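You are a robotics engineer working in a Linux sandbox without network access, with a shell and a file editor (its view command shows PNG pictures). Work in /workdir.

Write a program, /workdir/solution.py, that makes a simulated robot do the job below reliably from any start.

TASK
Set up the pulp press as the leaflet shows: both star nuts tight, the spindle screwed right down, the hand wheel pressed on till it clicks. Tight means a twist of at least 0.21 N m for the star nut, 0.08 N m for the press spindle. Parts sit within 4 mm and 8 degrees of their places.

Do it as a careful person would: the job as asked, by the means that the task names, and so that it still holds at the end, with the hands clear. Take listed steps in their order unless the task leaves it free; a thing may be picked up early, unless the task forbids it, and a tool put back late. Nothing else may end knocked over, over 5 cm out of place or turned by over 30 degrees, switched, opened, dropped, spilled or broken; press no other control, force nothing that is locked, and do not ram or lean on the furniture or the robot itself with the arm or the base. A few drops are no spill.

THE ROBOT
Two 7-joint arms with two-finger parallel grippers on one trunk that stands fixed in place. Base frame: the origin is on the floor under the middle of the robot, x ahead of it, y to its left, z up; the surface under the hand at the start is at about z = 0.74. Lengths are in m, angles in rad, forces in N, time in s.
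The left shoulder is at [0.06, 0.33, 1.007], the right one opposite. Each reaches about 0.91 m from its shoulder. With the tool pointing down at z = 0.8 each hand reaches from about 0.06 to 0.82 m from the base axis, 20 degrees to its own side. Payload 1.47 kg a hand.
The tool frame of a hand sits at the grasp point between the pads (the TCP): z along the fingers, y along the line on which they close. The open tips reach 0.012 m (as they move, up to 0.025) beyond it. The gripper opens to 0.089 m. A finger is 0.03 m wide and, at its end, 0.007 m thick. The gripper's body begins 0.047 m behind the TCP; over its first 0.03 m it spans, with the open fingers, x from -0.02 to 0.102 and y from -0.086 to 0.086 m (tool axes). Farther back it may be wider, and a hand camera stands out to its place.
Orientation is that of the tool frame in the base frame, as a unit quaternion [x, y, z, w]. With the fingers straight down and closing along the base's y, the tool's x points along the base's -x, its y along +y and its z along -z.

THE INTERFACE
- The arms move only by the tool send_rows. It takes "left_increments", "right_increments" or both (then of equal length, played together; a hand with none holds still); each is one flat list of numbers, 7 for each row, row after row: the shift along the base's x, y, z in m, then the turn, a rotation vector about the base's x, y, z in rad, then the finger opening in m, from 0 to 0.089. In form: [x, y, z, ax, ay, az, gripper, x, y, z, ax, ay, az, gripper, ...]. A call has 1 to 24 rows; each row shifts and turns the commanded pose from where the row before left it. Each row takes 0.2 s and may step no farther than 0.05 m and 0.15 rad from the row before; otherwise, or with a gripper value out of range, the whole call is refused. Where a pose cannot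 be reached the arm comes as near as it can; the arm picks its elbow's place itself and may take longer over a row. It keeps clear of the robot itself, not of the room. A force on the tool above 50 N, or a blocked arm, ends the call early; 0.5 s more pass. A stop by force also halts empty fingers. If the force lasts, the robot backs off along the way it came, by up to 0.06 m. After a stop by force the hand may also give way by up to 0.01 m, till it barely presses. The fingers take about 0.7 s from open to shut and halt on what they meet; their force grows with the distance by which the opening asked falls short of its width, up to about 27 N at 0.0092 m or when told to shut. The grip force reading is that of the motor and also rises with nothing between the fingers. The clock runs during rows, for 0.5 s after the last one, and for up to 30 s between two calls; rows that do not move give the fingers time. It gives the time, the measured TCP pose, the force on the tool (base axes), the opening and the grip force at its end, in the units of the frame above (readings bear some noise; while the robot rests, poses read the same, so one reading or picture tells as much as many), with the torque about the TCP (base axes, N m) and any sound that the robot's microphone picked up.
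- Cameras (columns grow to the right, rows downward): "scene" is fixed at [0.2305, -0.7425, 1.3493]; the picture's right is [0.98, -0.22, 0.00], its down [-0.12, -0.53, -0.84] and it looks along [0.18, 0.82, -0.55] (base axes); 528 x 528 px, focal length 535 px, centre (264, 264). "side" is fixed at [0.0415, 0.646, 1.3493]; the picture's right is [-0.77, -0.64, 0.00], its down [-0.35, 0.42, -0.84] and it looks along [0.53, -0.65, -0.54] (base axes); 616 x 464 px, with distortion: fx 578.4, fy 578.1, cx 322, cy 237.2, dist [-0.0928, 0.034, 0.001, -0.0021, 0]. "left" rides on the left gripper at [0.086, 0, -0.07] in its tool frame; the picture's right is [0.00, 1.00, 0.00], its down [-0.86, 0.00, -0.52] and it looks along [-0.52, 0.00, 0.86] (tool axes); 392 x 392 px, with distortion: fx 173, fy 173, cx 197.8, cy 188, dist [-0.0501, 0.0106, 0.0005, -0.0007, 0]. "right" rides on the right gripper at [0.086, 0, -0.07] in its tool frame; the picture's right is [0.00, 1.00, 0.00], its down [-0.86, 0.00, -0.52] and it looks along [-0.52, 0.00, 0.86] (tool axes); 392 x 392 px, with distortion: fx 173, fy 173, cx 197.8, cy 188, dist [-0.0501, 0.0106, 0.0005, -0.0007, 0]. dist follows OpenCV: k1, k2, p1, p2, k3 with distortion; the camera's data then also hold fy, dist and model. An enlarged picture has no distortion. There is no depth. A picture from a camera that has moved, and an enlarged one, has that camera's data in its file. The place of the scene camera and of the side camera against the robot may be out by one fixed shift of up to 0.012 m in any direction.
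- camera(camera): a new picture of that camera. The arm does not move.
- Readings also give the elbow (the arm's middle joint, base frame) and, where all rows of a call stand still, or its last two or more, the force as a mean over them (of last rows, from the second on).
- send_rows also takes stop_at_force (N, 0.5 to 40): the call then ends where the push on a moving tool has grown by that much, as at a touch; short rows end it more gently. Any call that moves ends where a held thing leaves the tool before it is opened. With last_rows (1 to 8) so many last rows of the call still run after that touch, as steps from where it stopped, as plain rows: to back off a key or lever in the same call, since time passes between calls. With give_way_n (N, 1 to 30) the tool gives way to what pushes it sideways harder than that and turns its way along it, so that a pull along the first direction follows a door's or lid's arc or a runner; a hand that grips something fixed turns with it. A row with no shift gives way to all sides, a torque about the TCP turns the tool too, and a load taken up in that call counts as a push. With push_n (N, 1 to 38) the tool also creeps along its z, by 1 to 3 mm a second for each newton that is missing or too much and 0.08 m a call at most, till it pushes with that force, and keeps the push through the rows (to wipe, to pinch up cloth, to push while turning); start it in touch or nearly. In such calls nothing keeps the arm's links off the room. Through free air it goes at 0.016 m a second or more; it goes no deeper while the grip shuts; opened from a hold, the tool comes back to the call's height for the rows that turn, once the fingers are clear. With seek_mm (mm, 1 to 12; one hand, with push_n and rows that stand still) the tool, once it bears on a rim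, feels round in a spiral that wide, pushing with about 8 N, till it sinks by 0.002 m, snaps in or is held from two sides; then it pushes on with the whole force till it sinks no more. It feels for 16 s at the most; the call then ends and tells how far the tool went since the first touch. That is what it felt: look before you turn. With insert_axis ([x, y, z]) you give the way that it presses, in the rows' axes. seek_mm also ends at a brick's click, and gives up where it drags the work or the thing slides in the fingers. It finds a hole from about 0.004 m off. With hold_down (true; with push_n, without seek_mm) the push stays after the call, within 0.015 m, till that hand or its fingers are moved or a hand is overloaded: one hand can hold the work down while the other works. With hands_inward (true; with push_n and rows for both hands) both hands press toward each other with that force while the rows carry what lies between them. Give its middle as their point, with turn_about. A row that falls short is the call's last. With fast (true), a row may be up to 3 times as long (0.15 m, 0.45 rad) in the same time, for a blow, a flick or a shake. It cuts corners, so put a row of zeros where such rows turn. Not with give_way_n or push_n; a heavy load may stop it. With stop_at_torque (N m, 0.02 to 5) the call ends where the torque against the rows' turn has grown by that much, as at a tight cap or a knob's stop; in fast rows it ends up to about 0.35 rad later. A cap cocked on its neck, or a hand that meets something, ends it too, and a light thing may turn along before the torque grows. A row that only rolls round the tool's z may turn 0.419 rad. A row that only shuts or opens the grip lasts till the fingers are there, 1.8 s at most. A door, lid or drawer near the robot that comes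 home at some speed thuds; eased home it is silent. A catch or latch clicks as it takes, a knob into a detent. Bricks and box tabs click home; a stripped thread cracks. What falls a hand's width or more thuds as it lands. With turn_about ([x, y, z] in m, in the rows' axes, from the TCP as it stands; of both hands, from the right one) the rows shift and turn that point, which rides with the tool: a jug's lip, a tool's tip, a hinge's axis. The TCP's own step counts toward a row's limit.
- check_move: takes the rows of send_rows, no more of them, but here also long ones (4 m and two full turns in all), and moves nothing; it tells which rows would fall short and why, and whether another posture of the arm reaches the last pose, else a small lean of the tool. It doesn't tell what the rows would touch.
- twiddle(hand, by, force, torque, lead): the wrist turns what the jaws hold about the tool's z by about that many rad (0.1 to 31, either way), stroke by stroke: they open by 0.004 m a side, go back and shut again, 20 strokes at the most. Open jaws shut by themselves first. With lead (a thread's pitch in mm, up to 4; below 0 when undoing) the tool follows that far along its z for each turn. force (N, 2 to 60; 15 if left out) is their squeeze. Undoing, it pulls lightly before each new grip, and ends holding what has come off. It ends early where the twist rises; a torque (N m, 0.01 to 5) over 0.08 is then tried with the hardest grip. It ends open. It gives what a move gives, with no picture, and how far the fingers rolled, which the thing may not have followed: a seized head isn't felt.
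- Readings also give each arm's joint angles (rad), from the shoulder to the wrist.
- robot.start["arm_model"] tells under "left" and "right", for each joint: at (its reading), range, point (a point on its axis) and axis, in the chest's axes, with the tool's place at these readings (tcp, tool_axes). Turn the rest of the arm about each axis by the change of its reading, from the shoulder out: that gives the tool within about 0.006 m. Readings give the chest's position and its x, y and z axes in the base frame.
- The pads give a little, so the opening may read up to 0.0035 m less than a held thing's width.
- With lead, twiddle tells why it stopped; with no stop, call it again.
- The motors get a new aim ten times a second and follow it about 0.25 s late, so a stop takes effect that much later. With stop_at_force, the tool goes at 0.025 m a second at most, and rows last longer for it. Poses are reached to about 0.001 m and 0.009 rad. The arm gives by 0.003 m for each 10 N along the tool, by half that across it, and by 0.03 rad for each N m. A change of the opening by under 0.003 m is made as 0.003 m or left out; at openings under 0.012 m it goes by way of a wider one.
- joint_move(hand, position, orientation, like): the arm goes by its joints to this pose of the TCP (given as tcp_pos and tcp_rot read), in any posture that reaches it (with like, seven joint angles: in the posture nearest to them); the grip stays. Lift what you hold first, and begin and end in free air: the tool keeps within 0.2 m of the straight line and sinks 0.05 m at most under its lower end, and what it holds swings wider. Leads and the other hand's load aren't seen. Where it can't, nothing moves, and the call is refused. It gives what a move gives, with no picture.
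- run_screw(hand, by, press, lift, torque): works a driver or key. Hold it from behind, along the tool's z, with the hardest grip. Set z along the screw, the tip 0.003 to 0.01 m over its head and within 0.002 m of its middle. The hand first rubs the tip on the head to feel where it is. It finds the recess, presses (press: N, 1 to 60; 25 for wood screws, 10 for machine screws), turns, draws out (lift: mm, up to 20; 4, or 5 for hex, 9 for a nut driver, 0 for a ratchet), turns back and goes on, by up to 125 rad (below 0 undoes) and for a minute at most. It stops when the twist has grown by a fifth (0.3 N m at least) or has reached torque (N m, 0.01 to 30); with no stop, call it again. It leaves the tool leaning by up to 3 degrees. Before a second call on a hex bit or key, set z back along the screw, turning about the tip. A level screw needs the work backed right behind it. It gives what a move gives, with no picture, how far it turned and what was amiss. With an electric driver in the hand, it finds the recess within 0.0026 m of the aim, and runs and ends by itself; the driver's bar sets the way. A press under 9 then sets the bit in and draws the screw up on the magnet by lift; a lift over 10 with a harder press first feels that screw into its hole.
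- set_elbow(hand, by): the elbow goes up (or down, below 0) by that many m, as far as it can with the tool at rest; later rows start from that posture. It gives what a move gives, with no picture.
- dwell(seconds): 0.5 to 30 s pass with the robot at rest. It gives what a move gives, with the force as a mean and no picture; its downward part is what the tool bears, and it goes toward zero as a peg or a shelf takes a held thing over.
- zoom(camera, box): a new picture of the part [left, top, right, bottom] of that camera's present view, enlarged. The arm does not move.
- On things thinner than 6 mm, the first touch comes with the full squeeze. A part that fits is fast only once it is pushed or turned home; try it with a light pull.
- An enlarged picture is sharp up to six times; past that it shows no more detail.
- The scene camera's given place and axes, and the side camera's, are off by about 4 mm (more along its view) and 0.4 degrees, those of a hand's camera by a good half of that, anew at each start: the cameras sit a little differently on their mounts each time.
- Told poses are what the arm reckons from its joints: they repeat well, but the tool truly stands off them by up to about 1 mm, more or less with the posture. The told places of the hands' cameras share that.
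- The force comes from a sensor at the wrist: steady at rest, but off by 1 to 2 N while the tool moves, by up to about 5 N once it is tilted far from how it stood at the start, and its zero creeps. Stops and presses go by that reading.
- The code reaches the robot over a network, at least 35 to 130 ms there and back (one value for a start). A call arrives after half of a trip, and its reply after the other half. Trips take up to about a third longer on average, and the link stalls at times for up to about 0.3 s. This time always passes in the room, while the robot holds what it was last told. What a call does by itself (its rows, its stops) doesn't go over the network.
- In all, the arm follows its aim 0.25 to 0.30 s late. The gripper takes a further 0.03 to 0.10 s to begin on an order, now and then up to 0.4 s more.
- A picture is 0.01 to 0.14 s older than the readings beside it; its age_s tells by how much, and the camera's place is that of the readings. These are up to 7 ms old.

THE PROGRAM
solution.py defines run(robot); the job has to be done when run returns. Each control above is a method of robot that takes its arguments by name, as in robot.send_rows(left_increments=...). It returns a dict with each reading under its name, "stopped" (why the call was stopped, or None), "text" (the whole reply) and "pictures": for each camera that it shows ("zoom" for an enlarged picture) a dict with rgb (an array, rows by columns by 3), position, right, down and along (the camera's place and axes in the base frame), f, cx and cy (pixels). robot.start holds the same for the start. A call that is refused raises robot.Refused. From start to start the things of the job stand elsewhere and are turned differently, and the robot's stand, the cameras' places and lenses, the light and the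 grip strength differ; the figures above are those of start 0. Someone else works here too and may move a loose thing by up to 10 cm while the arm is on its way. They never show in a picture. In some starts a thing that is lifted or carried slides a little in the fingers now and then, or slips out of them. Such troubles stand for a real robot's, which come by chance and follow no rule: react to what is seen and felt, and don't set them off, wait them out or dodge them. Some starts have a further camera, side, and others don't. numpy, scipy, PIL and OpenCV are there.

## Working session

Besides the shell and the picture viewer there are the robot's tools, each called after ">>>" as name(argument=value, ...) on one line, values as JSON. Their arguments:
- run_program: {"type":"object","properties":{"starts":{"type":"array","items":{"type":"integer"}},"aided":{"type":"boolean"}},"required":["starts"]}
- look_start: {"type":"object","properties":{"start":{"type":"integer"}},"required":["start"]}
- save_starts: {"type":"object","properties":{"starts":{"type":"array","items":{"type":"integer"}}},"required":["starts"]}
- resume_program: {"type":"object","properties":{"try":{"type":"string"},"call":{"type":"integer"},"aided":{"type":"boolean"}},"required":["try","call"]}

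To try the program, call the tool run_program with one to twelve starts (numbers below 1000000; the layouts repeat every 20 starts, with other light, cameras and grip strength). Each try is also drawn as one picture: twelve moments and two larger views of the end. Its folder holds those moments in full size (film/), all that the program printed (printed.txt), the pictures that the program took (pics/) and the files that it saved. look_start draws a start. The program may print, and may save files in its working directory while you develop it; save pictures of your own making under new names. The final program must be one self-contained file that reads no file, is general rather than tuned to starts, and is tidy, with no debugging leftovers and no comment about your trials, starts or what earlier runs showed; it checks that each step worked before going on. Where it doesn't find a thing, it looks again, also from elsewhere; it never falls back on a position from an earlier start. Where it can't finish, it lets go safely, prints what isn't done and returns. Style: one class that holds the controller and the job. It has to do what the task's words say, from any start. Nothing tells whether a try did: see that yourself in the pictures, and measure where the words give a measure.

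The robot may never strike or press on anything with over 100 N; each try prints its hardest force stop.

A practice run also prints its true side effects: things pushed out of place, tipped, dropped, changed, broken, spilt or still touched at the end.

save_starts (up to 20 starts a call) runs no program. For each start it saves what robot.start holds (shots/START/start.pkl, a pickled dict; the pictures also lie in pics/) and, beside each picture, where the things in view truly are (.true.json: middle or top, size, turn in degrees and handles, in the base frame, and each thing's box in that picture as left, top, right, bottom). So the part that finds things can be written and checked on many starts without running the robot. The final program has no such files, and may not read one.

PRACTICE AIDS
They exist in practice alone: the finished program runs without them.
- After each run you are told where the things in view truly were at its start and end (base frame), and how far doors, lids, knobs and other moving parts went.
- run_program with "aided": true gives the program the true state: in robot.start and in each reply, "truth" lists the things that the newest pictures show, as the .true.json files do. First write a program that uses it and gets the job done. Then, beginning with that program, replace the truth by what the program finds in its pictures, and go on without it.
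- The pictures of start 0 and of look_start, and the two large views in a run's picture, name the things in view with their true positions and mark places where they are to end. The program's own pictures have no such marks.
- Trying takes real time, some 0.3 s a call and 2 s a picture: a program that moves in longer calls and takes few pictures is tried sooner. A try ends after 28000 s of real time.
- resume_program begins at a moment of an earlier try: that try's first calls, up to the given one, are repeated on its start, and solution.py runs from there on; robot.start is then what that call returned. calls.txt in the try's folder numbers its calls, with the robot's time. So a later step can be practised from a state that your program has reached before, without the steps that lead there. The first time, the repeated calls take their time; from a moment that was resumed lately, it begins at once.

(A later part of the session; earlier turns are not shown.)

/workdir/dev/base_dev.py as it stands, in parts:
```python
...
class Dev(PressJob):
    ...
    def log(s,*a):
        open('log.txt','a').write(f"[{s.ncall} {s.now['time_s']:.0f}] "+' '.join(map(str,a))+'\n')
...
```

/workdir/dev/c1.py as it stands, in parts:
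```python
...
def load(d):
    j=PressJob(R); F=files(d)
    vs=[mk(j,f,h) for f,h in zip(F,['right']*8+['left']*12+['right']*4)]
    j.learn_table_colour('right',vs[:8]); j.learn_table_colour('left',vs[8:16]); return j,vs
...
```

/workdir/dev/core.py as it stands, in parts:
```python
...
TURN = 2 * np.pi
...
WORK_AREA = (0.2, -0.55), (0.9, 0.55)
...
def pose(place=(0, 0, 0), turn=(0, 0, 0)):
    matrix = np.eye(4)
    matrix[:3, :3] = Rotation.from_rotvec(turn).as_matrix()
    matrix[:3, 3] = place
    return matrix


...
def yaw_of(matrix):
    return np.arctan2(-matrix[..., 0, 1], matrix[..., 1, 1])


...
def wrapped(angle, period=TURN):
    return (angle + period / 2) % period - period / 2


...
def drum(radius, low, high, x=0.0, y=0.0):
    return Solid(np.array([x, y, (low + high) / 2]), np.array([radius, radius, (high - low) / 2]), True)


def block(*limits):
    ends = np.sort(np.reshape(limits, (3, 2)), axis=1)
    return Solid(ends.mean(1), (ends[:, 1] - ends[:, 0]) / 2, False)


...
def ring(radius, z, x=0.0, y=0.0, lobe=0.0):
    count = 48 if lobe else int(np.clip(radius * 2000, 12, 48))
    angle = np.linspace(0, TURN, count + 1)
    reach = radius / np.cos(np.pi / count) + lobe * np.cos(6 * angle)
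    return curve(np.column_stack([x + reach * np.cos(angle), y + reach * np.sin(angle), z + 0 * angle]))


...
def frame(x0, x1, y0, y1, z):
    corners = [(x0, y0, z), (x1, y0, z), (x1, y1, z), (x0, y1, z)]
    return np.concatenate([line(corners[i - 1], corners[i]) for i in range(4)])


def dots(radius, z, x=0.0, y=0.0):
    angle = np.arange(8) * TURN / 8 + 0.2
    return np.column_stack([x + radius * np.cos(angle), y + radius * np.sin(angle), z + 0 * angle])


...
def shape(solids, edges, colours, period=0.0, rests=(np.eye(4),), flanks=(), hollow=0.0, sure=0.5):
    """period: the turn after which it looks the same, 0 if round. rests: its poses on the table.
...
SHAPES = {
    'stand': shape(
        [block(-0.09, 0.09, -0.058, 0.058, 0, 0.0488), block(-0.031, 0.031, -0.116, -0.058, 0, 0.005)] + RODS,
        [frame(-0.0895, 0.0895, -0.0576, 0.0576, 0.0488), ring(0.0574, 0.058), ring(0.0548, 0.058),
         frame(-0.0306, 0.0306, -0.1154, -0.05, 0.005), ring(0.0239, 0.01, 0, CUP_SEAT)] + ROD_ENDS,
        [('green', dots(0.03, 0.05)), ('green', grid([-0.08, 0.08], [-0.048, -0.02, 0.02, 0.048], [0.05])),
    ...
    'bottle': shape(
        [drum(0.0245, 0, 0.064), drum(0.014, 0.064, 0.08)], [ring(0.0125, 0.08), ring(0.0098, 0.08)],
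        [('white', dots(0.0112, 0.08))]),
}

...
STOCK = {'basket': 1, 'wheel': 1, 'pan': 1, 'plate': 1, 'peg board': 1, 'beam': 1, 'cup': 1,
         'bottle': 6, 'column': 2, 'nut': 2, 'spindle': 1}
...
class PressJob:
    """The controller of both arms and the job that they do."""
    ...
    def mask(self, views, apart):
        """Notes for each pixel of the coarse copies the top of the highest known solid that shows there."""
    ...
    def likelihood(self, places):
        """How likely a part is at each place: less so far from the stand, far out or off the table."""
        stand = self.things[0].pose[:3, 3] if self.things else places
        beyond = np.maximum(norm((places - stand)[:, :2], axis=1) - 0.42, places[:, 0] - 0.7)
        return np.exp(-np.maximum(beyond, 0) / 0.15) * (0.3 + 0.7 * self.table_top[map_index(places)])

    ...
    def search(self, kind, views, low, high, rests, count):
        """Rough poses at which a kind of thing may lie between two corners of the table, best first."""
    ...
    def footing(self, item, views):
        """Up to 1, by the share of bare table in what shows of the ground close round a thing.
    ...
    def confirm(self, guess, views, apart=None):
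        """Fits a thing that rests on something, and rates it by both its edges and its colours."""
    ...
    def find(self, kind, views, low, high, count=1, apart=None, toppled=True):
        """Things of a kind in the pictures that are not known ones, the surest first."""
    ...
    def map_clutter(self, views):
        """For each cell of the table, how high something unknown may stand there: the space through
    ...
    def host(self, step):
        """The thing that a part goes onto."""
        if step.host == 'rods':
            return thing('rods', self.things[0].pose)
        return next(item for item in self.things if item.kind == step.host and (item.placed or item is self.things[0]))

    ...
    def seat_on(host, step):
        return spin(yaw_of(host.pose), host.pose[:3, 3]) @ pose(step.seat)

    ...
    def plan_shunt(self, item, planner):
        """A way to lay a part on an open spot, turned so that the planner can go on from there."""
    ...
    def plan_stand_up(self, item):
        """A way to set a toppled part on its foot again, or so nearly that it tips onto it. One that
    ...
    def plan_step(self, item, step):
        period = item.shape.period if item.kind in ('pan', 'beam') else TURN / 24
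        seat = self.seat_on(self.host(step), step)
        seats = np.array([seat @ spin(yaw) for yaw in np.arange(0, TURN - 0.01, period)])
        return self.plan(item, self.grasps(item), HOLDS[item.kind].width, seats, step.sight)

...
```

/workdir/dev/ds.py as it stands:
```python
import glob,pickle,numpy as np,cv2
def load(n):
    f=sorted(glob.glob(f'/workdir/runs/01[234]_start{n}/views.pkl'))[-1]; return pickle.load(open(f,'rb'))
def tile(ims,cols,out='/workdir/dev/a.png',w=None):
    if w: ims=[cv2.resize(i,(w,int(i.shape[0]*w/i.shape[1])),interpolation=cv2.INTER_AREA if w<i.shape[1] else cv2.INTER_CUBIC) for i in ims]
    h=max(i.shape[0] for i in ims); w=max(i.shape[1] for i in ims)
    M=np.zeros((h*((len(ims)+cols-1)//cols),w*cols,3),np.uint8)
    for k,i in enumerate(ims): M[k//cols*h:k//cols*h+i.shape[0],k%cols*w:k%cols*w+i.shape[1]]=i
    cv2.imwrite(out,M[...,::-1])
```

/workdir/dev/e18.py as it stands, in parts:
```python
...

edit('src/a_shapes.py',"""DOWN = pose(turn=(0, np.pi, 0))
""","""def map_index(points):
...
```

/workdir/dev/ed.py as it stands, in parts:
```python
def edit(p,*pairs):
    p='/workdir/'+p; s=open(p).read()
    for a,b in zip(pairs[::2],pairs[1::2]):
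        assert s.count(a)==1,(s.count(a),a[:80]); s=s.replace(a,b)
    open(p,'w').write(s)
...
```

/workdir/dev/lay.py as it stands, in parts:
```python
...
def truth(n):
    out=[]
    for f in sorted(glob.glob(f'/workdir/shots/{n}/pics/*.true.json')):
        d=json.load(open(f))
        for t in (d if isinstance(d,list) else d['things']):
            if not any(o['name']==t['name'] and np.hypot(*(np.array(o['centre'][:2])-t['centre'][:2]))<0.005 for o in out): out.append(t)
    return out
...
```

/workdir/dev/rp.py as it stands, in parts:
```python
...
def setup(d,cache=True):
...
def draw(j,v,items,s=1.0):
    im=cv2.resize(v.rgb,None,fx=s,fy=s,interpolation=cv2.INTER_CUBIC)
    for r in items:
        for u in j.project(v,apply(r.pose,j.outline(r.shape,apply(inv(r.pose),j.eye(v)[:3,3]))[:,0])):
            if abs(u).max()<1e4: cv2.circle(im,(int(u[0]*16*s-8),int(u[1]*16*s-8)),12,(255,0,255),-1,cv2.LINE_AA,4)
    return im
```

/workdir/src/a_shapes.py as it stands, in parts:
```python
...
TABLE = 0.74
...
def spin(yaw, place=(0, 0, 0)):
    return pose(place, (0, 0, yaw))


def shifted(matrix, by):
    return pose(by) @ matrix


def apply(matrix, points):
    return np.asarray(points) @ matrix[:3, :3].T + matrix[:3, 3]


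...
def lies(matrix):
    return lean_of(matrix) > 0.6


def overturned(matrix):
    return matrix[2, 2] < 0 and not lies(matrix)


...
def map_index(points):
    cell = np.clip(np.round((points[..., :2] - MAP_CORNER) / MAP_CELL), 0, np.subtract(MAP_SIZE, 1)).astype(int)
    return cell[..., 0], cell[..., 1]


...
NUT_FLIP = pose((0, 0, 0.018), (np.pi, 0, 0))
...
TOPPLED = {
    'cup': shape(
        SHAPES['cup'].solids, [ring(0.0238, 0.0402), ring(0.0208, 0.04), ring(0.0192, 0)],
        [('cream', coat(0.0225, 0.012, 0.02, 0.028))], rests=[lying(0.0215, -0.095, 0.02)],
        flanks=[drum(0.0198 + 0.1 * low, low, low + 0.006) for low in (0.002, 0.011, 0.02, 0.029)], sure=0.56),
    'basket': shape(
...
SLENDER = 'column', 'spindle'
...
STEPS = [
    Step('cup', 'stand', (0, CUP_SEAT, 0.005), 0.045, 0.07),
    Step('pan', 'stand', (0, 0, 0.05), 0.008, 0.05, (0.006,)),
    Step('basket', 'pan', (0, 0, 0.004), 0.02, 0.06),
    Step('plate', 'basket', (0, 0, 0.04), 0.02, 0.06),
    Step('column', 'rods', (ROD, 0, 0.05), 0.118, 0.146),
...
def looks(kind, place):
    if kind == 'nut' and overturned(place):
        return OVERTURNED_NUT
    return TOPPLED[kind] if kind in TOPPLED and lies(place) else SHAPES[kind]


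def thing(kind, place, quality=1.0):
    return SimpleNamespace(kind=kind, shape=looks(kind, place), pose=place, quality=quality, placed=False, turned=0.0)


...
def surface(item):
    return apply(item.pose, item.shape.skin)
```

View /workdir/dev/a.png

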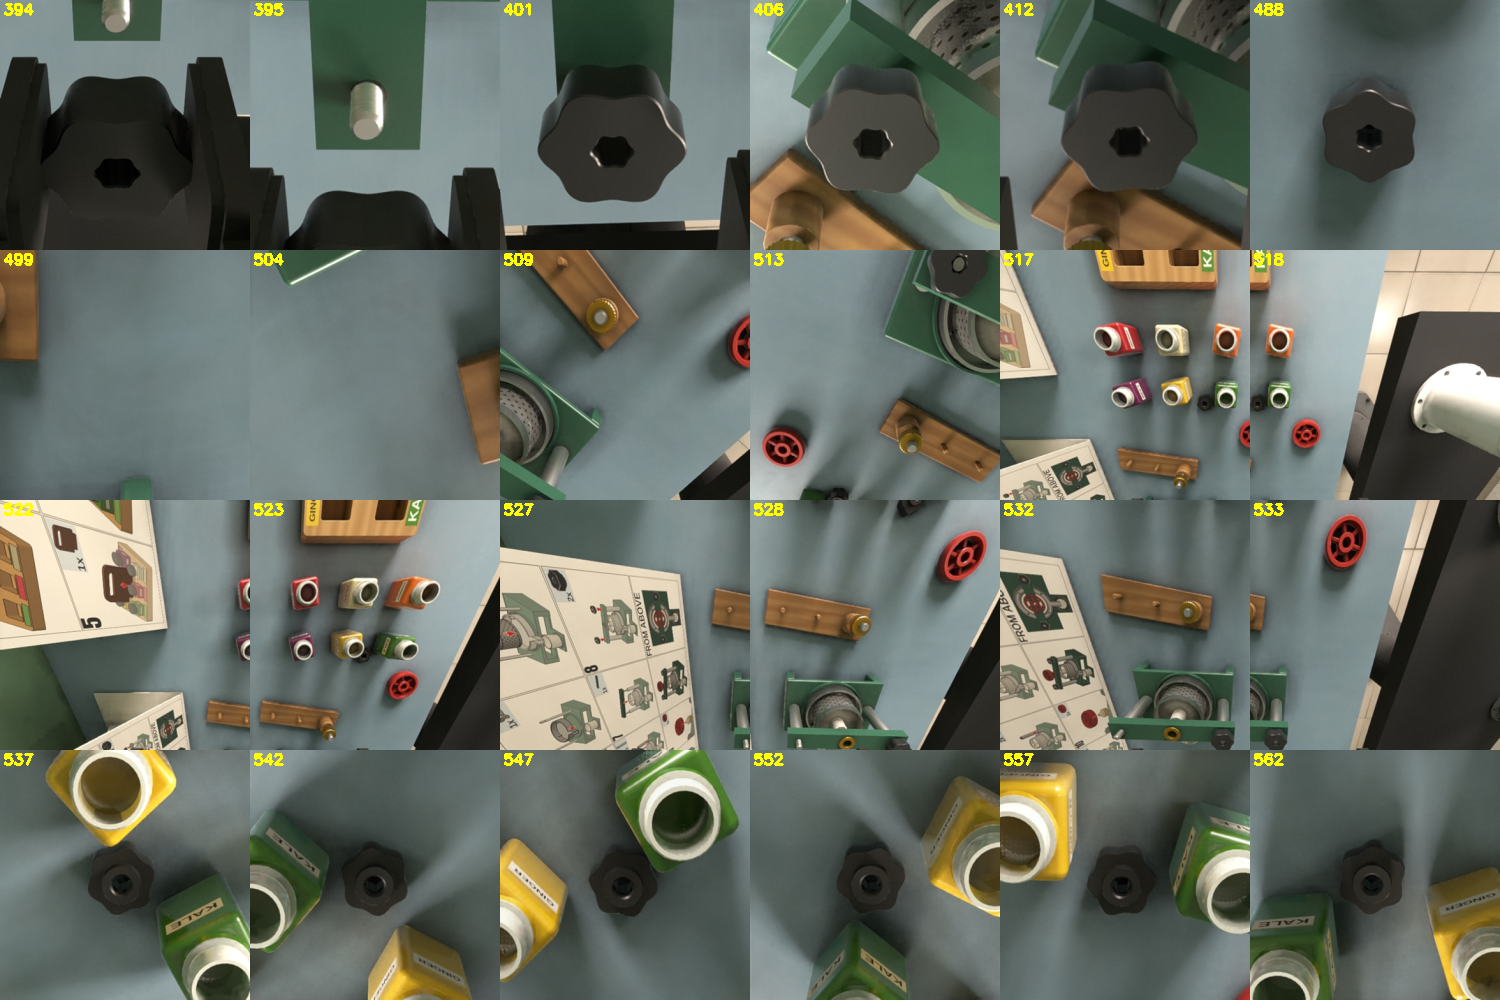

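```bash
cd /workdir/dev; cat mc.py; cat r11.py; python - <<'EOF'
from lay import truth
print([(t['name'],t['size'],t['yaw']) for t in truth(4) if 'bottle' in t['name']])
import glob,re,numpy as np
w=[]
for f in glob.glob('/workdir/runs/0[23]*_start*/log.txt'):
    L=open(f).read().split('\n')
    for i,l in enumerate(L):
        if 'PICK nut' in l and ' tilt 0 ' in l:
            for m in L[i+1:i+5]:
                if ' width ' in m: w.append(float(m.split()[-1])); break
print(np.unique(np.round(w,4),return_counts=True))
EOF
```

```text
import sys,glob,pickle,re,time,os
os.environ['OMP_NUM_THREADS']='1'
from core import *
class R: 
    Refused=Exception
def job(run,step_i):
    n=int(run.split('start')[1])%20
    r=R(); r.start=pickle.load(open(f'/workdir/shots/{n}/start.pkl','rb')); j=PressJob(r)
    for f in glob.glob(run+'/state*.pkl'):
        d=pickle.load(open(f,'rb'))
        if d['done']==step_i:
            j.clutter=d['clutter']; j.things=[]
            for k,p,pl in d['things']: t=thing(k,p); t.placed=pl; j.things.append(t)
            return j
def moved(j,item,rng,gap):
    home=item.pose; others=cKDTree(j.obstacles(item)[:,:2])
    for _ in range(200):
        a=rng.uniform(0,TURN); d=rng.uniform(.04,.1)
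        item.pose=shifted(home,(d*np.cos(a),d*np.sin(a),0)); P=surface(item)
        g=others.query(P[:,:2])[0].min()
        if gap<g<.04 and P[:,0].min()>.2 and j.clutter_at(P).max()<.02: return g
    item.pose=home
if __name__=='__main__':
    rng=np.random.default_rng(int(sys.argv[1])); runs=sorted(glob.glob('/workdir/runs/025_start*')+glob.glob('/workdir/runs/024_start*'))
    t0=time.time()
    while time.time()-t0<float(sys.argv[2]):
        run=rng.choice(runs); i=rng.choice([int(x) for x in sys.argv[3].split(',')]); j=job(run,i)
        if not j: continue
        step=STEPS[i]; item=[t for t in j.things if t.kind==step.kind and not t.placed]
        if not item: continue
        item=item[0]
        if step.kind in SLENDER and item.pose[2,3]>.76 or step.kind=='column': item.pose=pose((*item.pose[:2,3],TABLE)) if step.kind=='column' else spin(rng.uniform(0,7),(*item.pose[:2,3],TABLE))@SHAPES['spindle'].rests[1]
        g=moved(j,item,rng,.012)
        if g is None: continue
        p=j.plan_step(item,step); s=None
        if not p or p.cost>7: s=j.plan_shunt(item,step)
        print(run[-11:],step.kind,item.pose[:2,3].round(3),'gap %.0f'%(g*1e3),'direct',p and round(p.cost,1),'shunt',s and round(s.cost,1),'FAIL' if not p and not s else '',flush=True)
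import os; os.environ['OMP_NUM_THREADS']=os.environ['OPENBLAS_NUM_THREADS']='1'
from rp import *
import off,time
d='038_start130'; Rr=off.records(d); S=pickle.load(open(sorted(glob.glob(f'/workdir/runs/{d}/state*.pkl'))[0],'rb'))
tilt=lambda T:int(np.degrees(np.arccos(np.clip(-T[2,2],-1,1))))
for at,near in ((211+5,(.234,-.31)),(353,(.303,-.237))):
    j=PressJob(R); j.things=off.job(Rr,at).things; j.clutter=S['clutter']
    it=min((t for t in j.things if t.kind=='nut'),key=lambda t:norm(t.pose[:2,3]-near))
    for n in range(5):
        if not(overturned(it.pose) or lies(it.pose)): break
        t=time.time(); p=j.plan_stand_up(it); q=j.plan_detour(it,p,j.plan_stand_up); r=q or p
        print(at,it.pose[:3,3],'zz %.2f'%it.pose[2,2],'direct',p and (p.hand,round(p.cost,1)),'detour',q and (q.hand,round(q.cost,1)),'%.0fs'%(time.time()-t))
        if not r: break
        s=r.seat; ax=s[:3,2]
        if abs(ax[2])<.5: s=shifted(pose(turn=np.cross(ax,ax*(1,1,0)/norm(ax[:2])))@shifted(s,-s[:3,3]),(*s[:2,3],.7548))
        elif ax[2]>0: s=spin(0,(*s[:2,3],TABLE))
        it.pose=s; it.shape=looks('nut',s)
[('ginger shot bottle', [0.036, 0.036, 0.08], -85.0), ('kale shot bottle', [0.036, 0.036, 0.08], -95.0), ('beet shot bottle', [0.036, 0.036, 0.08], -75.0)]
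(array([0.0307, 0.0308, 0.0309, 0.031 , 0.0312, 0.0468, 0.0471, 0.0472,
       0.0473]), array([19, 44,  3,  4,  2,  1,  1,  1,  1]))
```

```bash
cd /workdir/dev; cat > b1.py <<'EOF'
import os; os.environ['OMP_NUM_THREADS']=os.environ['OPENBLAS_NUM_THREADS']='1'
from rp import *
from ds import tile
import core,time
SQ=shape([block(-.0185,.0185,-.0185,.0185,0,.064),drum(.014,.064,.08)],
  [ring(.0125,.08),ring(.0098,.08),frame(-.0175,.0175,-.0175,.0175,float(sys.argv[1])),frame(-.018,.018,-.018,.018,0.001)],[('white',dots(.0112,.08))],TURN/4)
ims=[]; E=[]
YAW={(0,0):-95,(1,0):-85,(2,0):-75,(0,1):-100,(1,1):-90,(2,1):-80}
for d in sys.argv[2:]:
    j,vs,F=setup(d); SHAPES['bottle']=SQ
    f=j.find('bottle',vs,*WORK_AREA,6); P=np.array([t.pose[:2,3] for t in f])
    e=[np.degrees(wrapped(yaw_of(t.pose)-np.radians(YAW.get((round((t.pose[0,3]-P[:,0].min())/.08),round((P[:,1].max()-t.pose[1,3])/.075)),0)),TURN/4)) for t in f]
    print(d,np.round([t.quality for t in f],2),np.round(e))
    v=vs[0] if P[:,0].mean()<.5 else vs[3]; ims.append(draw(j,v,f,1.5)[150:550,100:588])
tile(ims[:6],3)
EOF
python b1.py .058 042_start164 040_start154 040_start146 042_start179 041_start171 041_start160
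```

```text
042_start164 [0.82 0.8  0.8  0.8  0.77 0.7 ] [41.  4. 21. 11.  9. 31.]
040_start154 [0.8  0.77 0.77 0.76 0.75 0.72] [-10.  -8. -29.  36. -19. -36.]
040_start146 [0.87 0.79 0.78 0.76 0.75 0.71] [-31.  19.  -2.  22.  29. -14.]
042_start179 [0.86 0.83 0.81 0.79 0.77 0.74] [ 34.  38. -24. -17. -25.  36.]
041_start171 [0.89 0.88 0.88 0.31 0.29 0.29] [ 23. -30.  37.   9. -21.  11.]
041_start160 [0.84 0.82 0.81 0.78 0.76 0.74] [ -2.  30.  15.   9. -14. -19.]
```

View /workdir/dev/a.png

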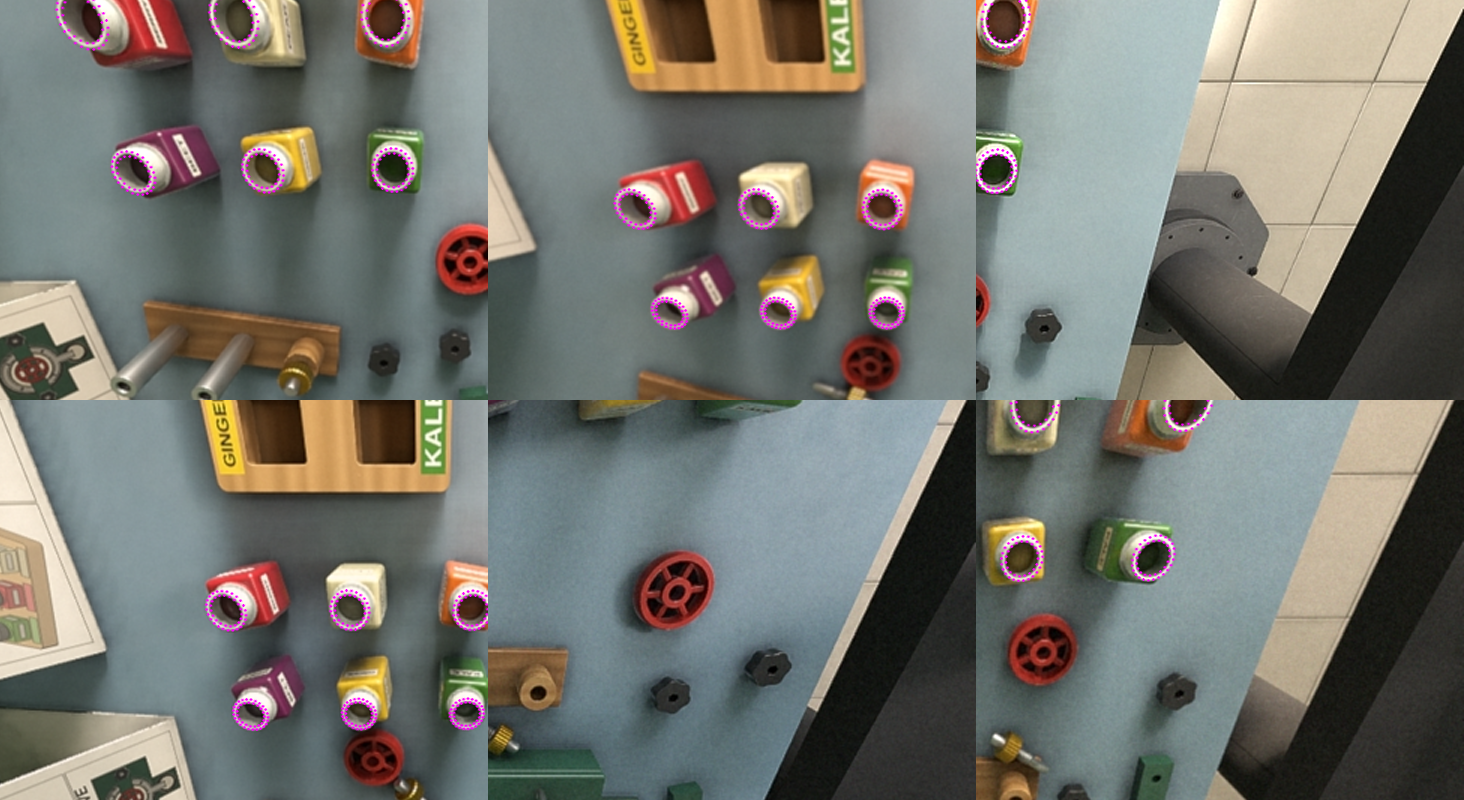

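```bash
cd /workdir/dev; python - <<'EOF'
s=open('b1.py').read()
s=s.replace("block(-.0185,.0185,-.0185,.0185,0,.064),drum(.014,.064,.08)","block(-.018,.018,-.018,.018,0,float(sys.argv[1])),drum(.014,float(sys.argv[1]),.08)").replace("frame(-.0175,.0175,-.0175,.0175,","frame(-.018,.018,-.018,.018,")
open('b1.py','w').write(s)
EOF
(python b1.py .062 042_start164 040_start154 040_start146 042_start179 > b1a.txt & sleep 15; python b1.py .056 042_start164 040_start154 040_start146 042_start179 041_start171 041_start160; wait; cat b1a.txt)
```

```text
042_start164 [0.75 0.74 0.73 0.73 0.72 0.64] [ 0.  1. -2. -1.  0.  1.]
040_start154 [0.74 0.73 0.73 0.72 0.69 0.65] [ 1. -1. -0. -0.  0.  3.]
040_start146 [0.8  0.73 0.72 0.71 0.66 0.47] [ 1. -0. -0. -1. -1. -1.]
042_start179 [0.79 0.74 0.72 0.71 0.71 0.67] [ 0. -0.  2. -1.  3.  5.]
041_start171 [0.83 0.82 0.81 0.25 0.25 0.25] [  5.  -5.  14. -19.  -4.  -2.]
041_start160 [0.76 0.76 0.75 0.73 0.71 0.7 ] [-3.  0.  0. -0. -0.  0.]
042_start164 [0.73 0.7  0.69 0.68 0.63 0.59] [ 1. -1.  1. -1. -0.  0.]
040_start154 [0.7  0.68 0.67 0.64 0.61 0.6 ] [ -0.   2.   0. -10.  -4.  -2.]
040_start146 [0.74 0.65 0.65 0.64 0.63 0.59] [ 0. -1. -1. -1.  6.  1.]
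042_start179 [0.7  0.69 0.68 0.68 0.68 0.64] [ 0.  1. -1. -0. -6.  3.]
```

View /workdir/dev/a.png

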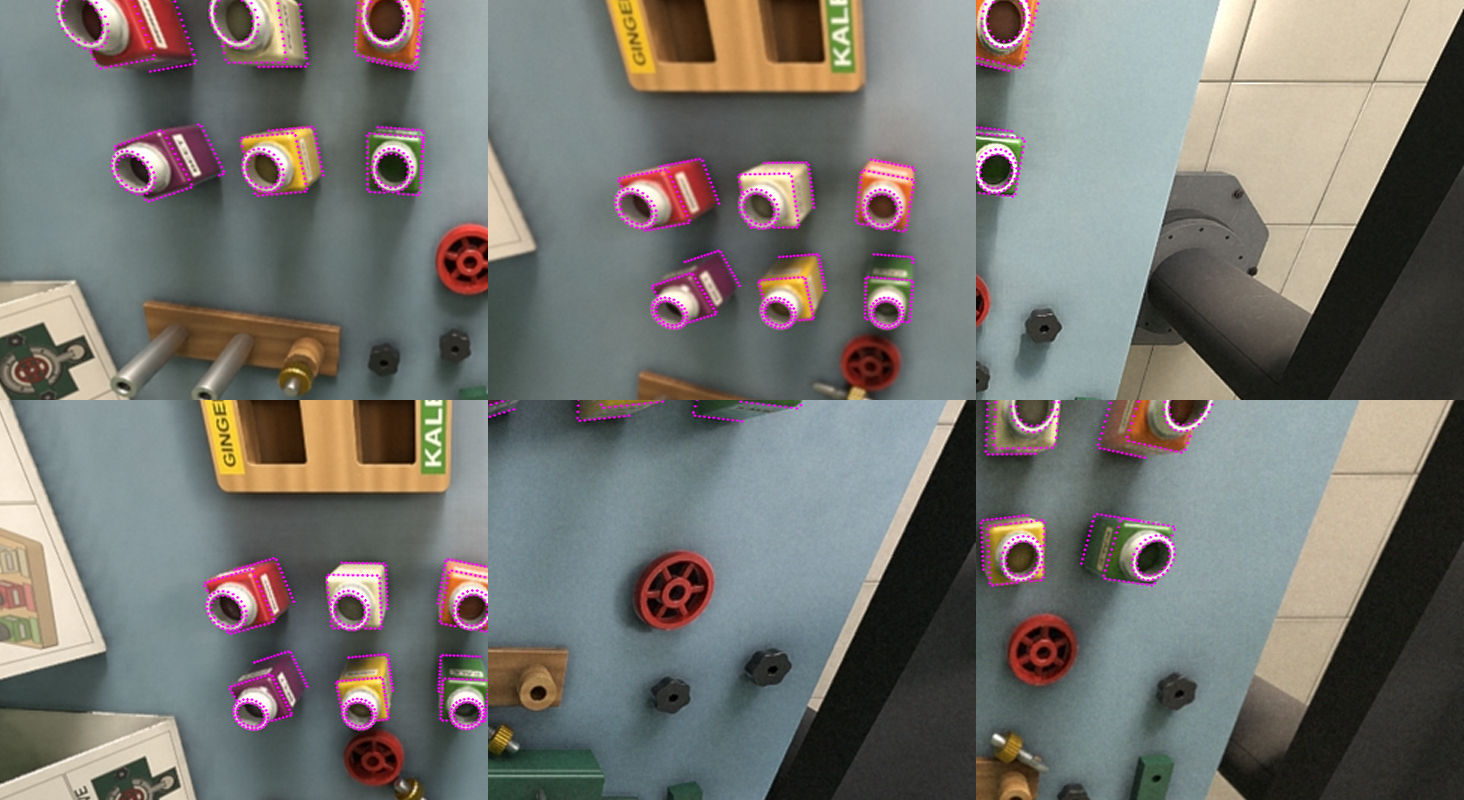

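```bash
cd /workdir/dev; cat > e20.py <<'EOF'
from ed import *
edit('src/a_shapes.py','''        [drum(0.0245, 0, 0.064), drum(0.014, 0.064, 0.08)], [ring(0.0125, 0.08), ring(0.0098, 0.08)],
        [('white', dots(0.0112, 0.08))]),
''','''        [block(-0.018, 0.018, -0.018, 0.018, 0, 0.059), drum(0.0145, 0.059, 0.08)],
        [ring(0.0125, 0.08), ring(0.0098, 0.08)] + [frame(-0.018, 0.018, -0.018, 0.018, z) for z in (0.001, 0.059)],
        [('white', dots(0.0112, 0.08))], TURN / 4, sure=0.44),
''')
EOF
python e20.py; cat > mk.sh <<'EOF'
cd /workdir; cat src/a_shapes.py src/b0_head.py src/b_vision.py src/c_arm.py src/d_job.py > dev/core.py
EOF
sh mk.sh; cat > w1.py <<'EOF'
import os; os.environ['OMP_NUM_THREADS']=os.environ['OPENBLAS_NUM_THREADS']='1'
from rp import *
W={}; k=int(sys.argv[1])
for d in [os.path.basename(x) for x in sorted(glob.glob('/workdir/runs/04[12]_start*'))][k::2]:
    j,vs,F=setup(d)
    for kind,c in STOCK.items(): j.things+=filter(plausible,j.find(kind,vs,*WORK_AREA,c,toppled=False))
    j.map_clutter(vs); W[d]=dict(things=[(t.kind,t.pose) for t in j.things],clutter=j.clutter,top=j.table_top)
    print(d,np.round([t.quality for t in j.things if t.kind=='bottle'],2),flush=True)
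pickle.dump(W,open(f'w1_{k}.pkl','wb'))
EOF
(python w1.py 0 > w1_0.txt 2>&1 & python w1.py 1 > w1_1.txt 2>&1; wait); cat w1_?.txt
```

```text
041_start160 [0.77 0.73 0.73 0.7  0.7  0.68]
041_start162 [0.73 0.73 0.72 0.72 0.65 0.63]
041_start166 [0.75 0.72 0.72 0.68 0.63 0.51]
041_start171 [0.77 0.77 0.76]
042_start164 [0.74 0.74 0.73 0.73 0.69 0.62]
042_start172 [0.8  0.79 0.78 0.77 0.74 0.68]
042_start175 [0.75 0.65 0.64 0.57 0.57 0.4 ]
042_start178 [0.67 0.65 0.64 0.61 0.59]
041_start161 [0.75 0.71 0.68 0.68 0.65 0.62]
041_start165 [0.71 0.68 0.67 0.67 0.65 0.62]
041_start167 [0.77 0.74 0.73 0.71 0.71 0.62]
041_start174 [0.79 0.77 0.75 0.73 0.72 0.7 ]
042_start169 [0.76 0.72 0.71 0.7  0.66 0.63]
042_start173 [0.81 0.77 0.77 0.74 0.72 0.68]
042_start176 [0.81 0.78 0.78 0.76 0.76 0.7 ]
042_start179 [0.77 0.72 0.72 0.71 0.68 0.67]
```

```bash
cd /workdir/dev; cat > b2.py <<'EOF'
import os; os.environ['OMP_NUM_THREADS']=os.environ['OPENBLAS_NUM_THREADS']='1'
from rp import *
R_={**pickle.load(open('m1_0.pkl','rb')),**pickle.load(open('m1_1.pkl','rb'))}
print('old',[(d[9:],sum(q>.42 for q,_ in r['bottle']['f'])) for d,r in R_.items() if sum(q>.42 for q,_ in r['bottle']['f'])!=6], 'old low',sorted(round(min(q for q,_ in r['bottle']['f'] if q>.42),2) for r in R_.values())[:10])
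for d in ('042_start175','042_start178','041_start166'):
    j,vs,F=setup(d); j.mask(vs,None)
    g=j.search('bottle',vs,*WORK_AREA,SHAPES['bottle'].rests,16)
    for x in g[:8]:
        s=j.confirm(x,vs); print(d,'%.2f'%x.quality,x.pose[:2,3],'conf %.2f'%s.quality,'foot %.2f'%j.footing(s,vs),'yaw %.0f'%np.degrees(yaw_of(s.pose)),'lik',j.likelihood(s.pose[None,:3,3]))
EOF
python b2.py
```

```text
old [('71', 5), ('111', 3), ('139', 5), ('30', 4), ('70', 5)] old low [0.44, 0.46, 0.51, 0.51, 0.52, 0.52, 0.53, 0.53, 0.57, 0.61]
042_start175 0.76 [ 0.41  -0.245] conf 0.75 foot 1.00 yaw 4 lik [1.]
042_start175 0.70 [ 0.491 -0.245] conf 0.65 foot 1.00 yaw 16 lik [1.]
042_start175 0.61 [ 0.49  -0.322] conf 0.67 foot 0.96 yaw 12 lik [0.833]
042_start175 0.60 [ 0.331 -0.245] conf 0.60 foot 0.96 yaw 75 lik [1.]
042_start175 0.57 [ 0.41  -0.322] conf 0.60 foot 0.66 yaw 0 lik [0.853]
042_start175 0.54 [ 0.331 -0.322] conf 0.57 foot 1.00 yaw 79 lik [0.795]
042_start175 0.41 [0.239 0.431] conf 0.31 foot 0.87 yaw 87 lik [1.]
042_start175 0.40 [0.662 0.028] conf 0.35 foot 0.66 yaw 77 lik [1.]
042_start178 0.68 [ 0.46  -0.245] conf 0.67 foot 1.00 yaw 5 lik [1.]
042_start178 0.66 [ 0.38  -0.245] conf 0.64 foot 1.00 yaw -5 lik [1.]
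042_start178 0.64 [ 0.539 -0.322] conf 0.64 foot 0.96 yaw 15 lik [0.855]
042_start178 0.63 [ 0.539 -0.245] conf 0.65 foot 1.00 yaw 15 lik [1.]
042_start178 0.56 [ 0.38 -0.32] conf 0.59 foot 1.00 yaw 80 lik [0.811]
042_start178 0.54 [ 0.46  -0.322] conf 0.54 foot 0.66 yaw 2 lik [0.873]
042_start178 0.42 [0.686 0.214] conf 0.35 foot 0.66 yaw -1 lik [1.]
042_start178 0.40 [0.688 0.227] conf 0.34 foot 0.66 yaw 3 lik [1.]
041_start166 0.85 [ 0.532 -0.346] conf 0.75 foot 1.00 yaw 86 lik [1.]
041_start166 0.84 [ 0.611 -0.346] conf 0.73 foot 0.98 yaw 94 lik [1.]
041_start166 0.83 [ 0.692 -0.421] conf 0.82 foot 0.77 yaw 10 lik [1.]
041_start166 0.83 [ 0.692 -0.346] conf 0.72 foot 1.00 yaw 15 lik [1.]
041_start166 0.75 [ 0.611 -0.421] conf 0.72 foot 0.71 yaw 90 lik [0.955]
041_start166 0.69 [ 0.532 -0.419] conf 0.68 foot 1.00 yaw 80 lik [0.819]
041_start166 0.36 [ 0.673 -0.352] conf 0.37 foot 0.83 yaw 27 lik [1.]
041_start166 0.29 [ 0.67  -0.415] conf 0.26 foot 0.48 yaw 59 lik [1.]
```

```bash
cd /workdir/dev; sed -i 's|TURN / 4, sure=0.44)|TURN / 4, sure=0.42)|' ../src/a_shapes.py; sh mk.sh; cat > mc2.py <<'EOF'
import os; os.environ['OMP_NUM_THREADS']=os.environ['OPENBLAS_NUM_THREADS']='1'
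from rp import *
import time
W={**pickle.load(open('w1_0.pkl','rb')),**pickle.load(open('w1_1.pkl','rb'))}
ROUND=shape([drum(0.0245, 0, 0.064), drum(0.014, 0.064, 0.08)], [ring(0.0125, 0.08)],[('white', dots(0.0112, 0.08))])
def world(d,i):
    j=PressJob(R); w=W[d]; j.clutter=w['clutter']; j.table_top=w['top']; j.things=[thing(k,p) for k,p in w['things']]
    for s in STEPS[:i]:
        it=[t for t in j.things if t.kind==s.kind and not t.placed][0]; it.pose=j.seat_on(j.host(s),s); it.shape=looks(it.kind,it.pose); it.placed=True
    return j,[t for t in j.things if t.kind==STEPS[i].kind and not t.placed][0]
def first(j,it,step):
    if overturned(it.pose) or (lies(it.pose) and it.kind not in SLENDER):
        return j.plan_stand_up(it) or j.plan_shunt(it,j.plan_stand_up)
    return j.plan_step(it,step) or j.plan_shunt(it,lambda p:j.plan_step(p,step))
def roll(j,it,rng):
    rests=[r for r in list(SHAPES[it.kind].rests)+list(TOPPLED[it.kind].rests if it.kind in TOPPLED else []) if abs(apply(r,looks(it.kind,r).skin)[:,2].min())<.004]
    rest=rests[rng.integers(len(rests))]; it.shape=looks(it.kind,rest); oth=[t for t in j.things if t is not it]
    P=[surface(t) for t in oth]; P=[p[p[:,2]<TABLE+.06] for p in P]; names=np.concatenate([[t.kind]*len(p) for t,p in zip(oth,P)]); tree=cKDTree(np.concatenate(P)[:,:2])
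    a=rng.uniform(0,TURN); T=spin(rng.uniform(0,TURN),(*it.pose[:2,3],TABLE))@rest; best=None
    for s in np.arange(0,rng.uniform(.03,.2),.002):
        it.pose=shifted(T,(s*np.cos(a),s*np.sin(a),0)); Q=surface(it); g,ix=tree.query(Q[::3,:2])
        if g.min()<.002 or j.clutter[map_index(Q)].max()>.1:
            if best is not None: break
        else: best=it.pose,g.min(),names[ix[g.argmin()]]
    if best is not None: it.pose=best[0]
    return best
if __name__=='__main__':
    j,it=world('042_start164',8); it.pose=pose((.419,-.324,TABLE))@NUT_FLIP; it.shape=looks('nut',it.pose); p=first(j,it,STEPS[8]); print('164:',p and (p.hand,round(p.cost,1)))
    rng=np.random.default_rng(int(sys.argv[1])); t0=time.time(); out=[]
    while time.time()-t0<float(sys.argv[2]):
        d=rng.choice(sorted(W)); i=rng.choice([int(x) for x in sys.argv[3].split(',')]); j,it=world(d,i); b=roll(j,it,rng)
        if b is None: continue
        p=first(j,it,STEPS[i]); out.append((d,i,it.pose,b[1],b[2],p and p.cost)); pickle.dump(out,open(f'mc_{sys.argv[1]}.pkl','wb'))
EOF
cat > mc3.py <<'EOF'
from mc2 import *
import collections
O=sum([pickle.load(open(f'mc_{k}.pkl','rb')) for k in sys.argv[1:]],[]); C=collections.defaultdict(list)
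for d,i,p,g,n,c in O: C[STEPS[i].kind,'over' if overturned(p) else 'lies' if lies(p) else 'up'].append((c,n if g<.02 else 'free',g))
for k in sorted(C): print(k,len(C[k]),'fail',dict(collections.Counter(str(n) for c,n,g in C[k] if c is None)),'gaps',sorted(round(g*1e3) for c,n,g in C[k] if c is None))
EOF
(python mc2.py 0 540 4,7,8,9,10 > mc_0.txt 2>&1 & python mc2.py 1 540 0,2,3,4,7,8,9 > mc_1.txt 2>&1; wait); cat mc_?.txt; python mc3.py 0 1
```

```text
Still running in the background as job /tmp/bash_jobs.1000/807fe105c52e (pid 603).
```

```bash
cat /tmp/bash_jobs.1000/807fe105c52e/std*
```

```text
164: None
164: None
('basket', 'lies') 8 fail {'stand': 1} gaps [3]
('basket', 'up') 18 fail {} gaps []
('column', 'lies') 20 fail {'stand': 4, 'peg board': 4} gaps [2, 2, 2, 2, 2, 3, 3, 10]
('column', 'up') 16 fail {} gaps []
('cup', 'lies') 14 fail {} gaps []
('cup', 'up') 8 fail {} gaps []
('nut', 'lies') 37 fail {'wheel': 1, 'nut': 2, 'stand': 2, 'bottle': 2, 'spindle': 1} gaps [2, 2, 2, 3, 3, 3, 3, 7]
('nut', 'over') 23 fail {} gaps []
('nut', 'up') 30 fail {'bottle': 2, 'stand': 1} gaps [2, 2, 6]
('plate', 'up') 22 fail {} gaps []
('spindle', 'lies') 46 fail {'stand': 1, 'peg board': 1, 'bottle': 1} gaps [3, 3, 3]
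('wheel', 'up') 20 fail {} gaps []
```

```bash
cd /workdir && md5sum solution.py dev/bak/final_041.py && wc -l solution.py && python -c "import ast;t=ast.parse(open('solution.py').read());print([type(n).__name__+':'+getattr(n,'name','') for n in t.body if isinstance(n,(ast.ClassDef,ast.FunctionDef))])" && grep -nE "open\(|pickle|truth|imwrite|\.save\(|np\.load|start [0-9]|trial" solution.py | head
```

```text
99559b24c1b3cb099ec5a50138f8ea7a  solution.py
99559b24c1b3cb099ec5a50138f8ea7a  dev/bak/final_041.py
1645 solution.py
['FunctionDef:pose', 'FunctionDef:spin', 'FunctionDef:shifted', 'FunctionDef:apply', 'FunctionDef:turn_between', 'FunctionDef:yaw_of', 'FunctionDef:lean_of', 'FunctionDef:lies', 'FunctionDef:overturned', 'FunctionDef:wrapped', 'FunctionDef:grid', 'FunctionDef:map_index', 'FunctionDef:drum', 'FunctionDef:block', 'FunctionDef:skin', 'FunctionDef:hidden', 'FunctionDef:within', 'FunctionDef:tip_of', 'FunctionDef:gripper', 'FunctionDef:curve', 'FunctionDef:ring', 'FunctionDef:line', 'FunctionDef:frame', 'FunctionDef:dots', 'FunctionDef:coat', 'FunctionDef:hereabouts', 'FunctionDef:shape', 'FunctionDef:lying', 'FunctionDef:rim_sites', 'FunctionDef:beam_sites', 'ClassDef:Setback', 'FunctionDef:looks', 'FunctionDef:thing', 'FunctionDef:plausible', 'FunctionDef:surface', 'ClassDef:PressJob', 'FunctionDef:run']
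1134:        trials = []
1138:            trials.append((seen.quality, seen.pose, self.camera_error[hand]))
1139:        quality, stand.pose, self.camera_error[hand] = max(trials, key=lambda trial: trial[0])
```

```bash
cd /workdir && sed -n 1,80p solution.py && grep -n "print(" solution.py && grep -c "#" solution.py
```

```text
"""Sets up the pulp press with two arms, guided by the hand cameras and by touch.

The order is the leaflet's: cup, pan, basket, plate, two columns, beam, two star nuts,
spindle, hand wheel. Poses are 4 x 4 matrices in the base frame; lengths are in metres.
"""
import re
from collections import namedtuple
from itertools import cycle
from types import SimpleNamespace

import cv2
import numpy as np
from numpy.linalg import inv, norm
from scipy.spatial import cKDTree
from scipy.spatial.transform import Rotation

TABLE = 0.74
HANDS = ('left', 'right')
SIDE = {'left': 1, 'right': -1}
WIDE_OPEN = 0.089
SQUEEZE = 0.006
TURN = 2 * np.pi
MAP_CORNER, MAP_CELL, MAP_SIZE = np.array([0.15, -0.6]), 0.008, (100, 150)
WORK_AREA = (0.2, -0.55), (0.9, 0.55)


# ---------------------------------------------------------------- poses and solids

def pose(place=(0, 0, 0), turn=(0, 0, 0)):
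    matrix = np.eye(4)
    matrix[:3, :3] = Rotation.from_rotvec(turn).as_matrix()
    matrix[:3, 3] = place
    return matrix


def spin(yaw, place=(0, 0, 0)):
    return pose(place, (0, 0, yaw))


def shifted(matrix, by):
    return pose(by) @ matrix


def apply(matrix, points):
    return np.asarray(points) @ matrix[:3, :3].T + matrix[:3, 3]


def turn_between(start, end):
    return Rotation.from_matrix(end[..., :3, :3] @ np.swapaxes(start[..., :3, :3], -1, -2)).as_rotvec()


def yaw_of(matrix):
    return np.arctan2(-matrix[..., 0, 1], matrix[..., 1, 1])


def lean_of(matrix):
    return np.arccos(np.clip(abs(matrix[2, 2]), 0, 1))


def lies(matrix):
    return lean_of(matrix) > 0.6


def overturned(matrix):
    return matrix[2, 2] < 0 and not lies(matrix)


def wrapped(angle, period=TURN):
    return (angle + period / 2) % period - period / 2


def grid(*axes):
    return np.stack(np.meshgrid(*axes, indexing='ij'), -1).reshape(-1, len(axes))


def map_index(points):
    cell = np.clip(np.round((points[..., :2] - MAP_CORNER) / MAP_CELL), 0, np.subtract(MAP_SIZE, 1)).astype(int)
    return cell[..., 0], cell[..., 1]


1614:                print(f'{step.kind}: {setback}')
1627:                print(setback)
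1640:            print(setback)
1641:        print('Not done: ' + ', '.join(step.kind for step in left) if left else 'The press is set up.')
22
```

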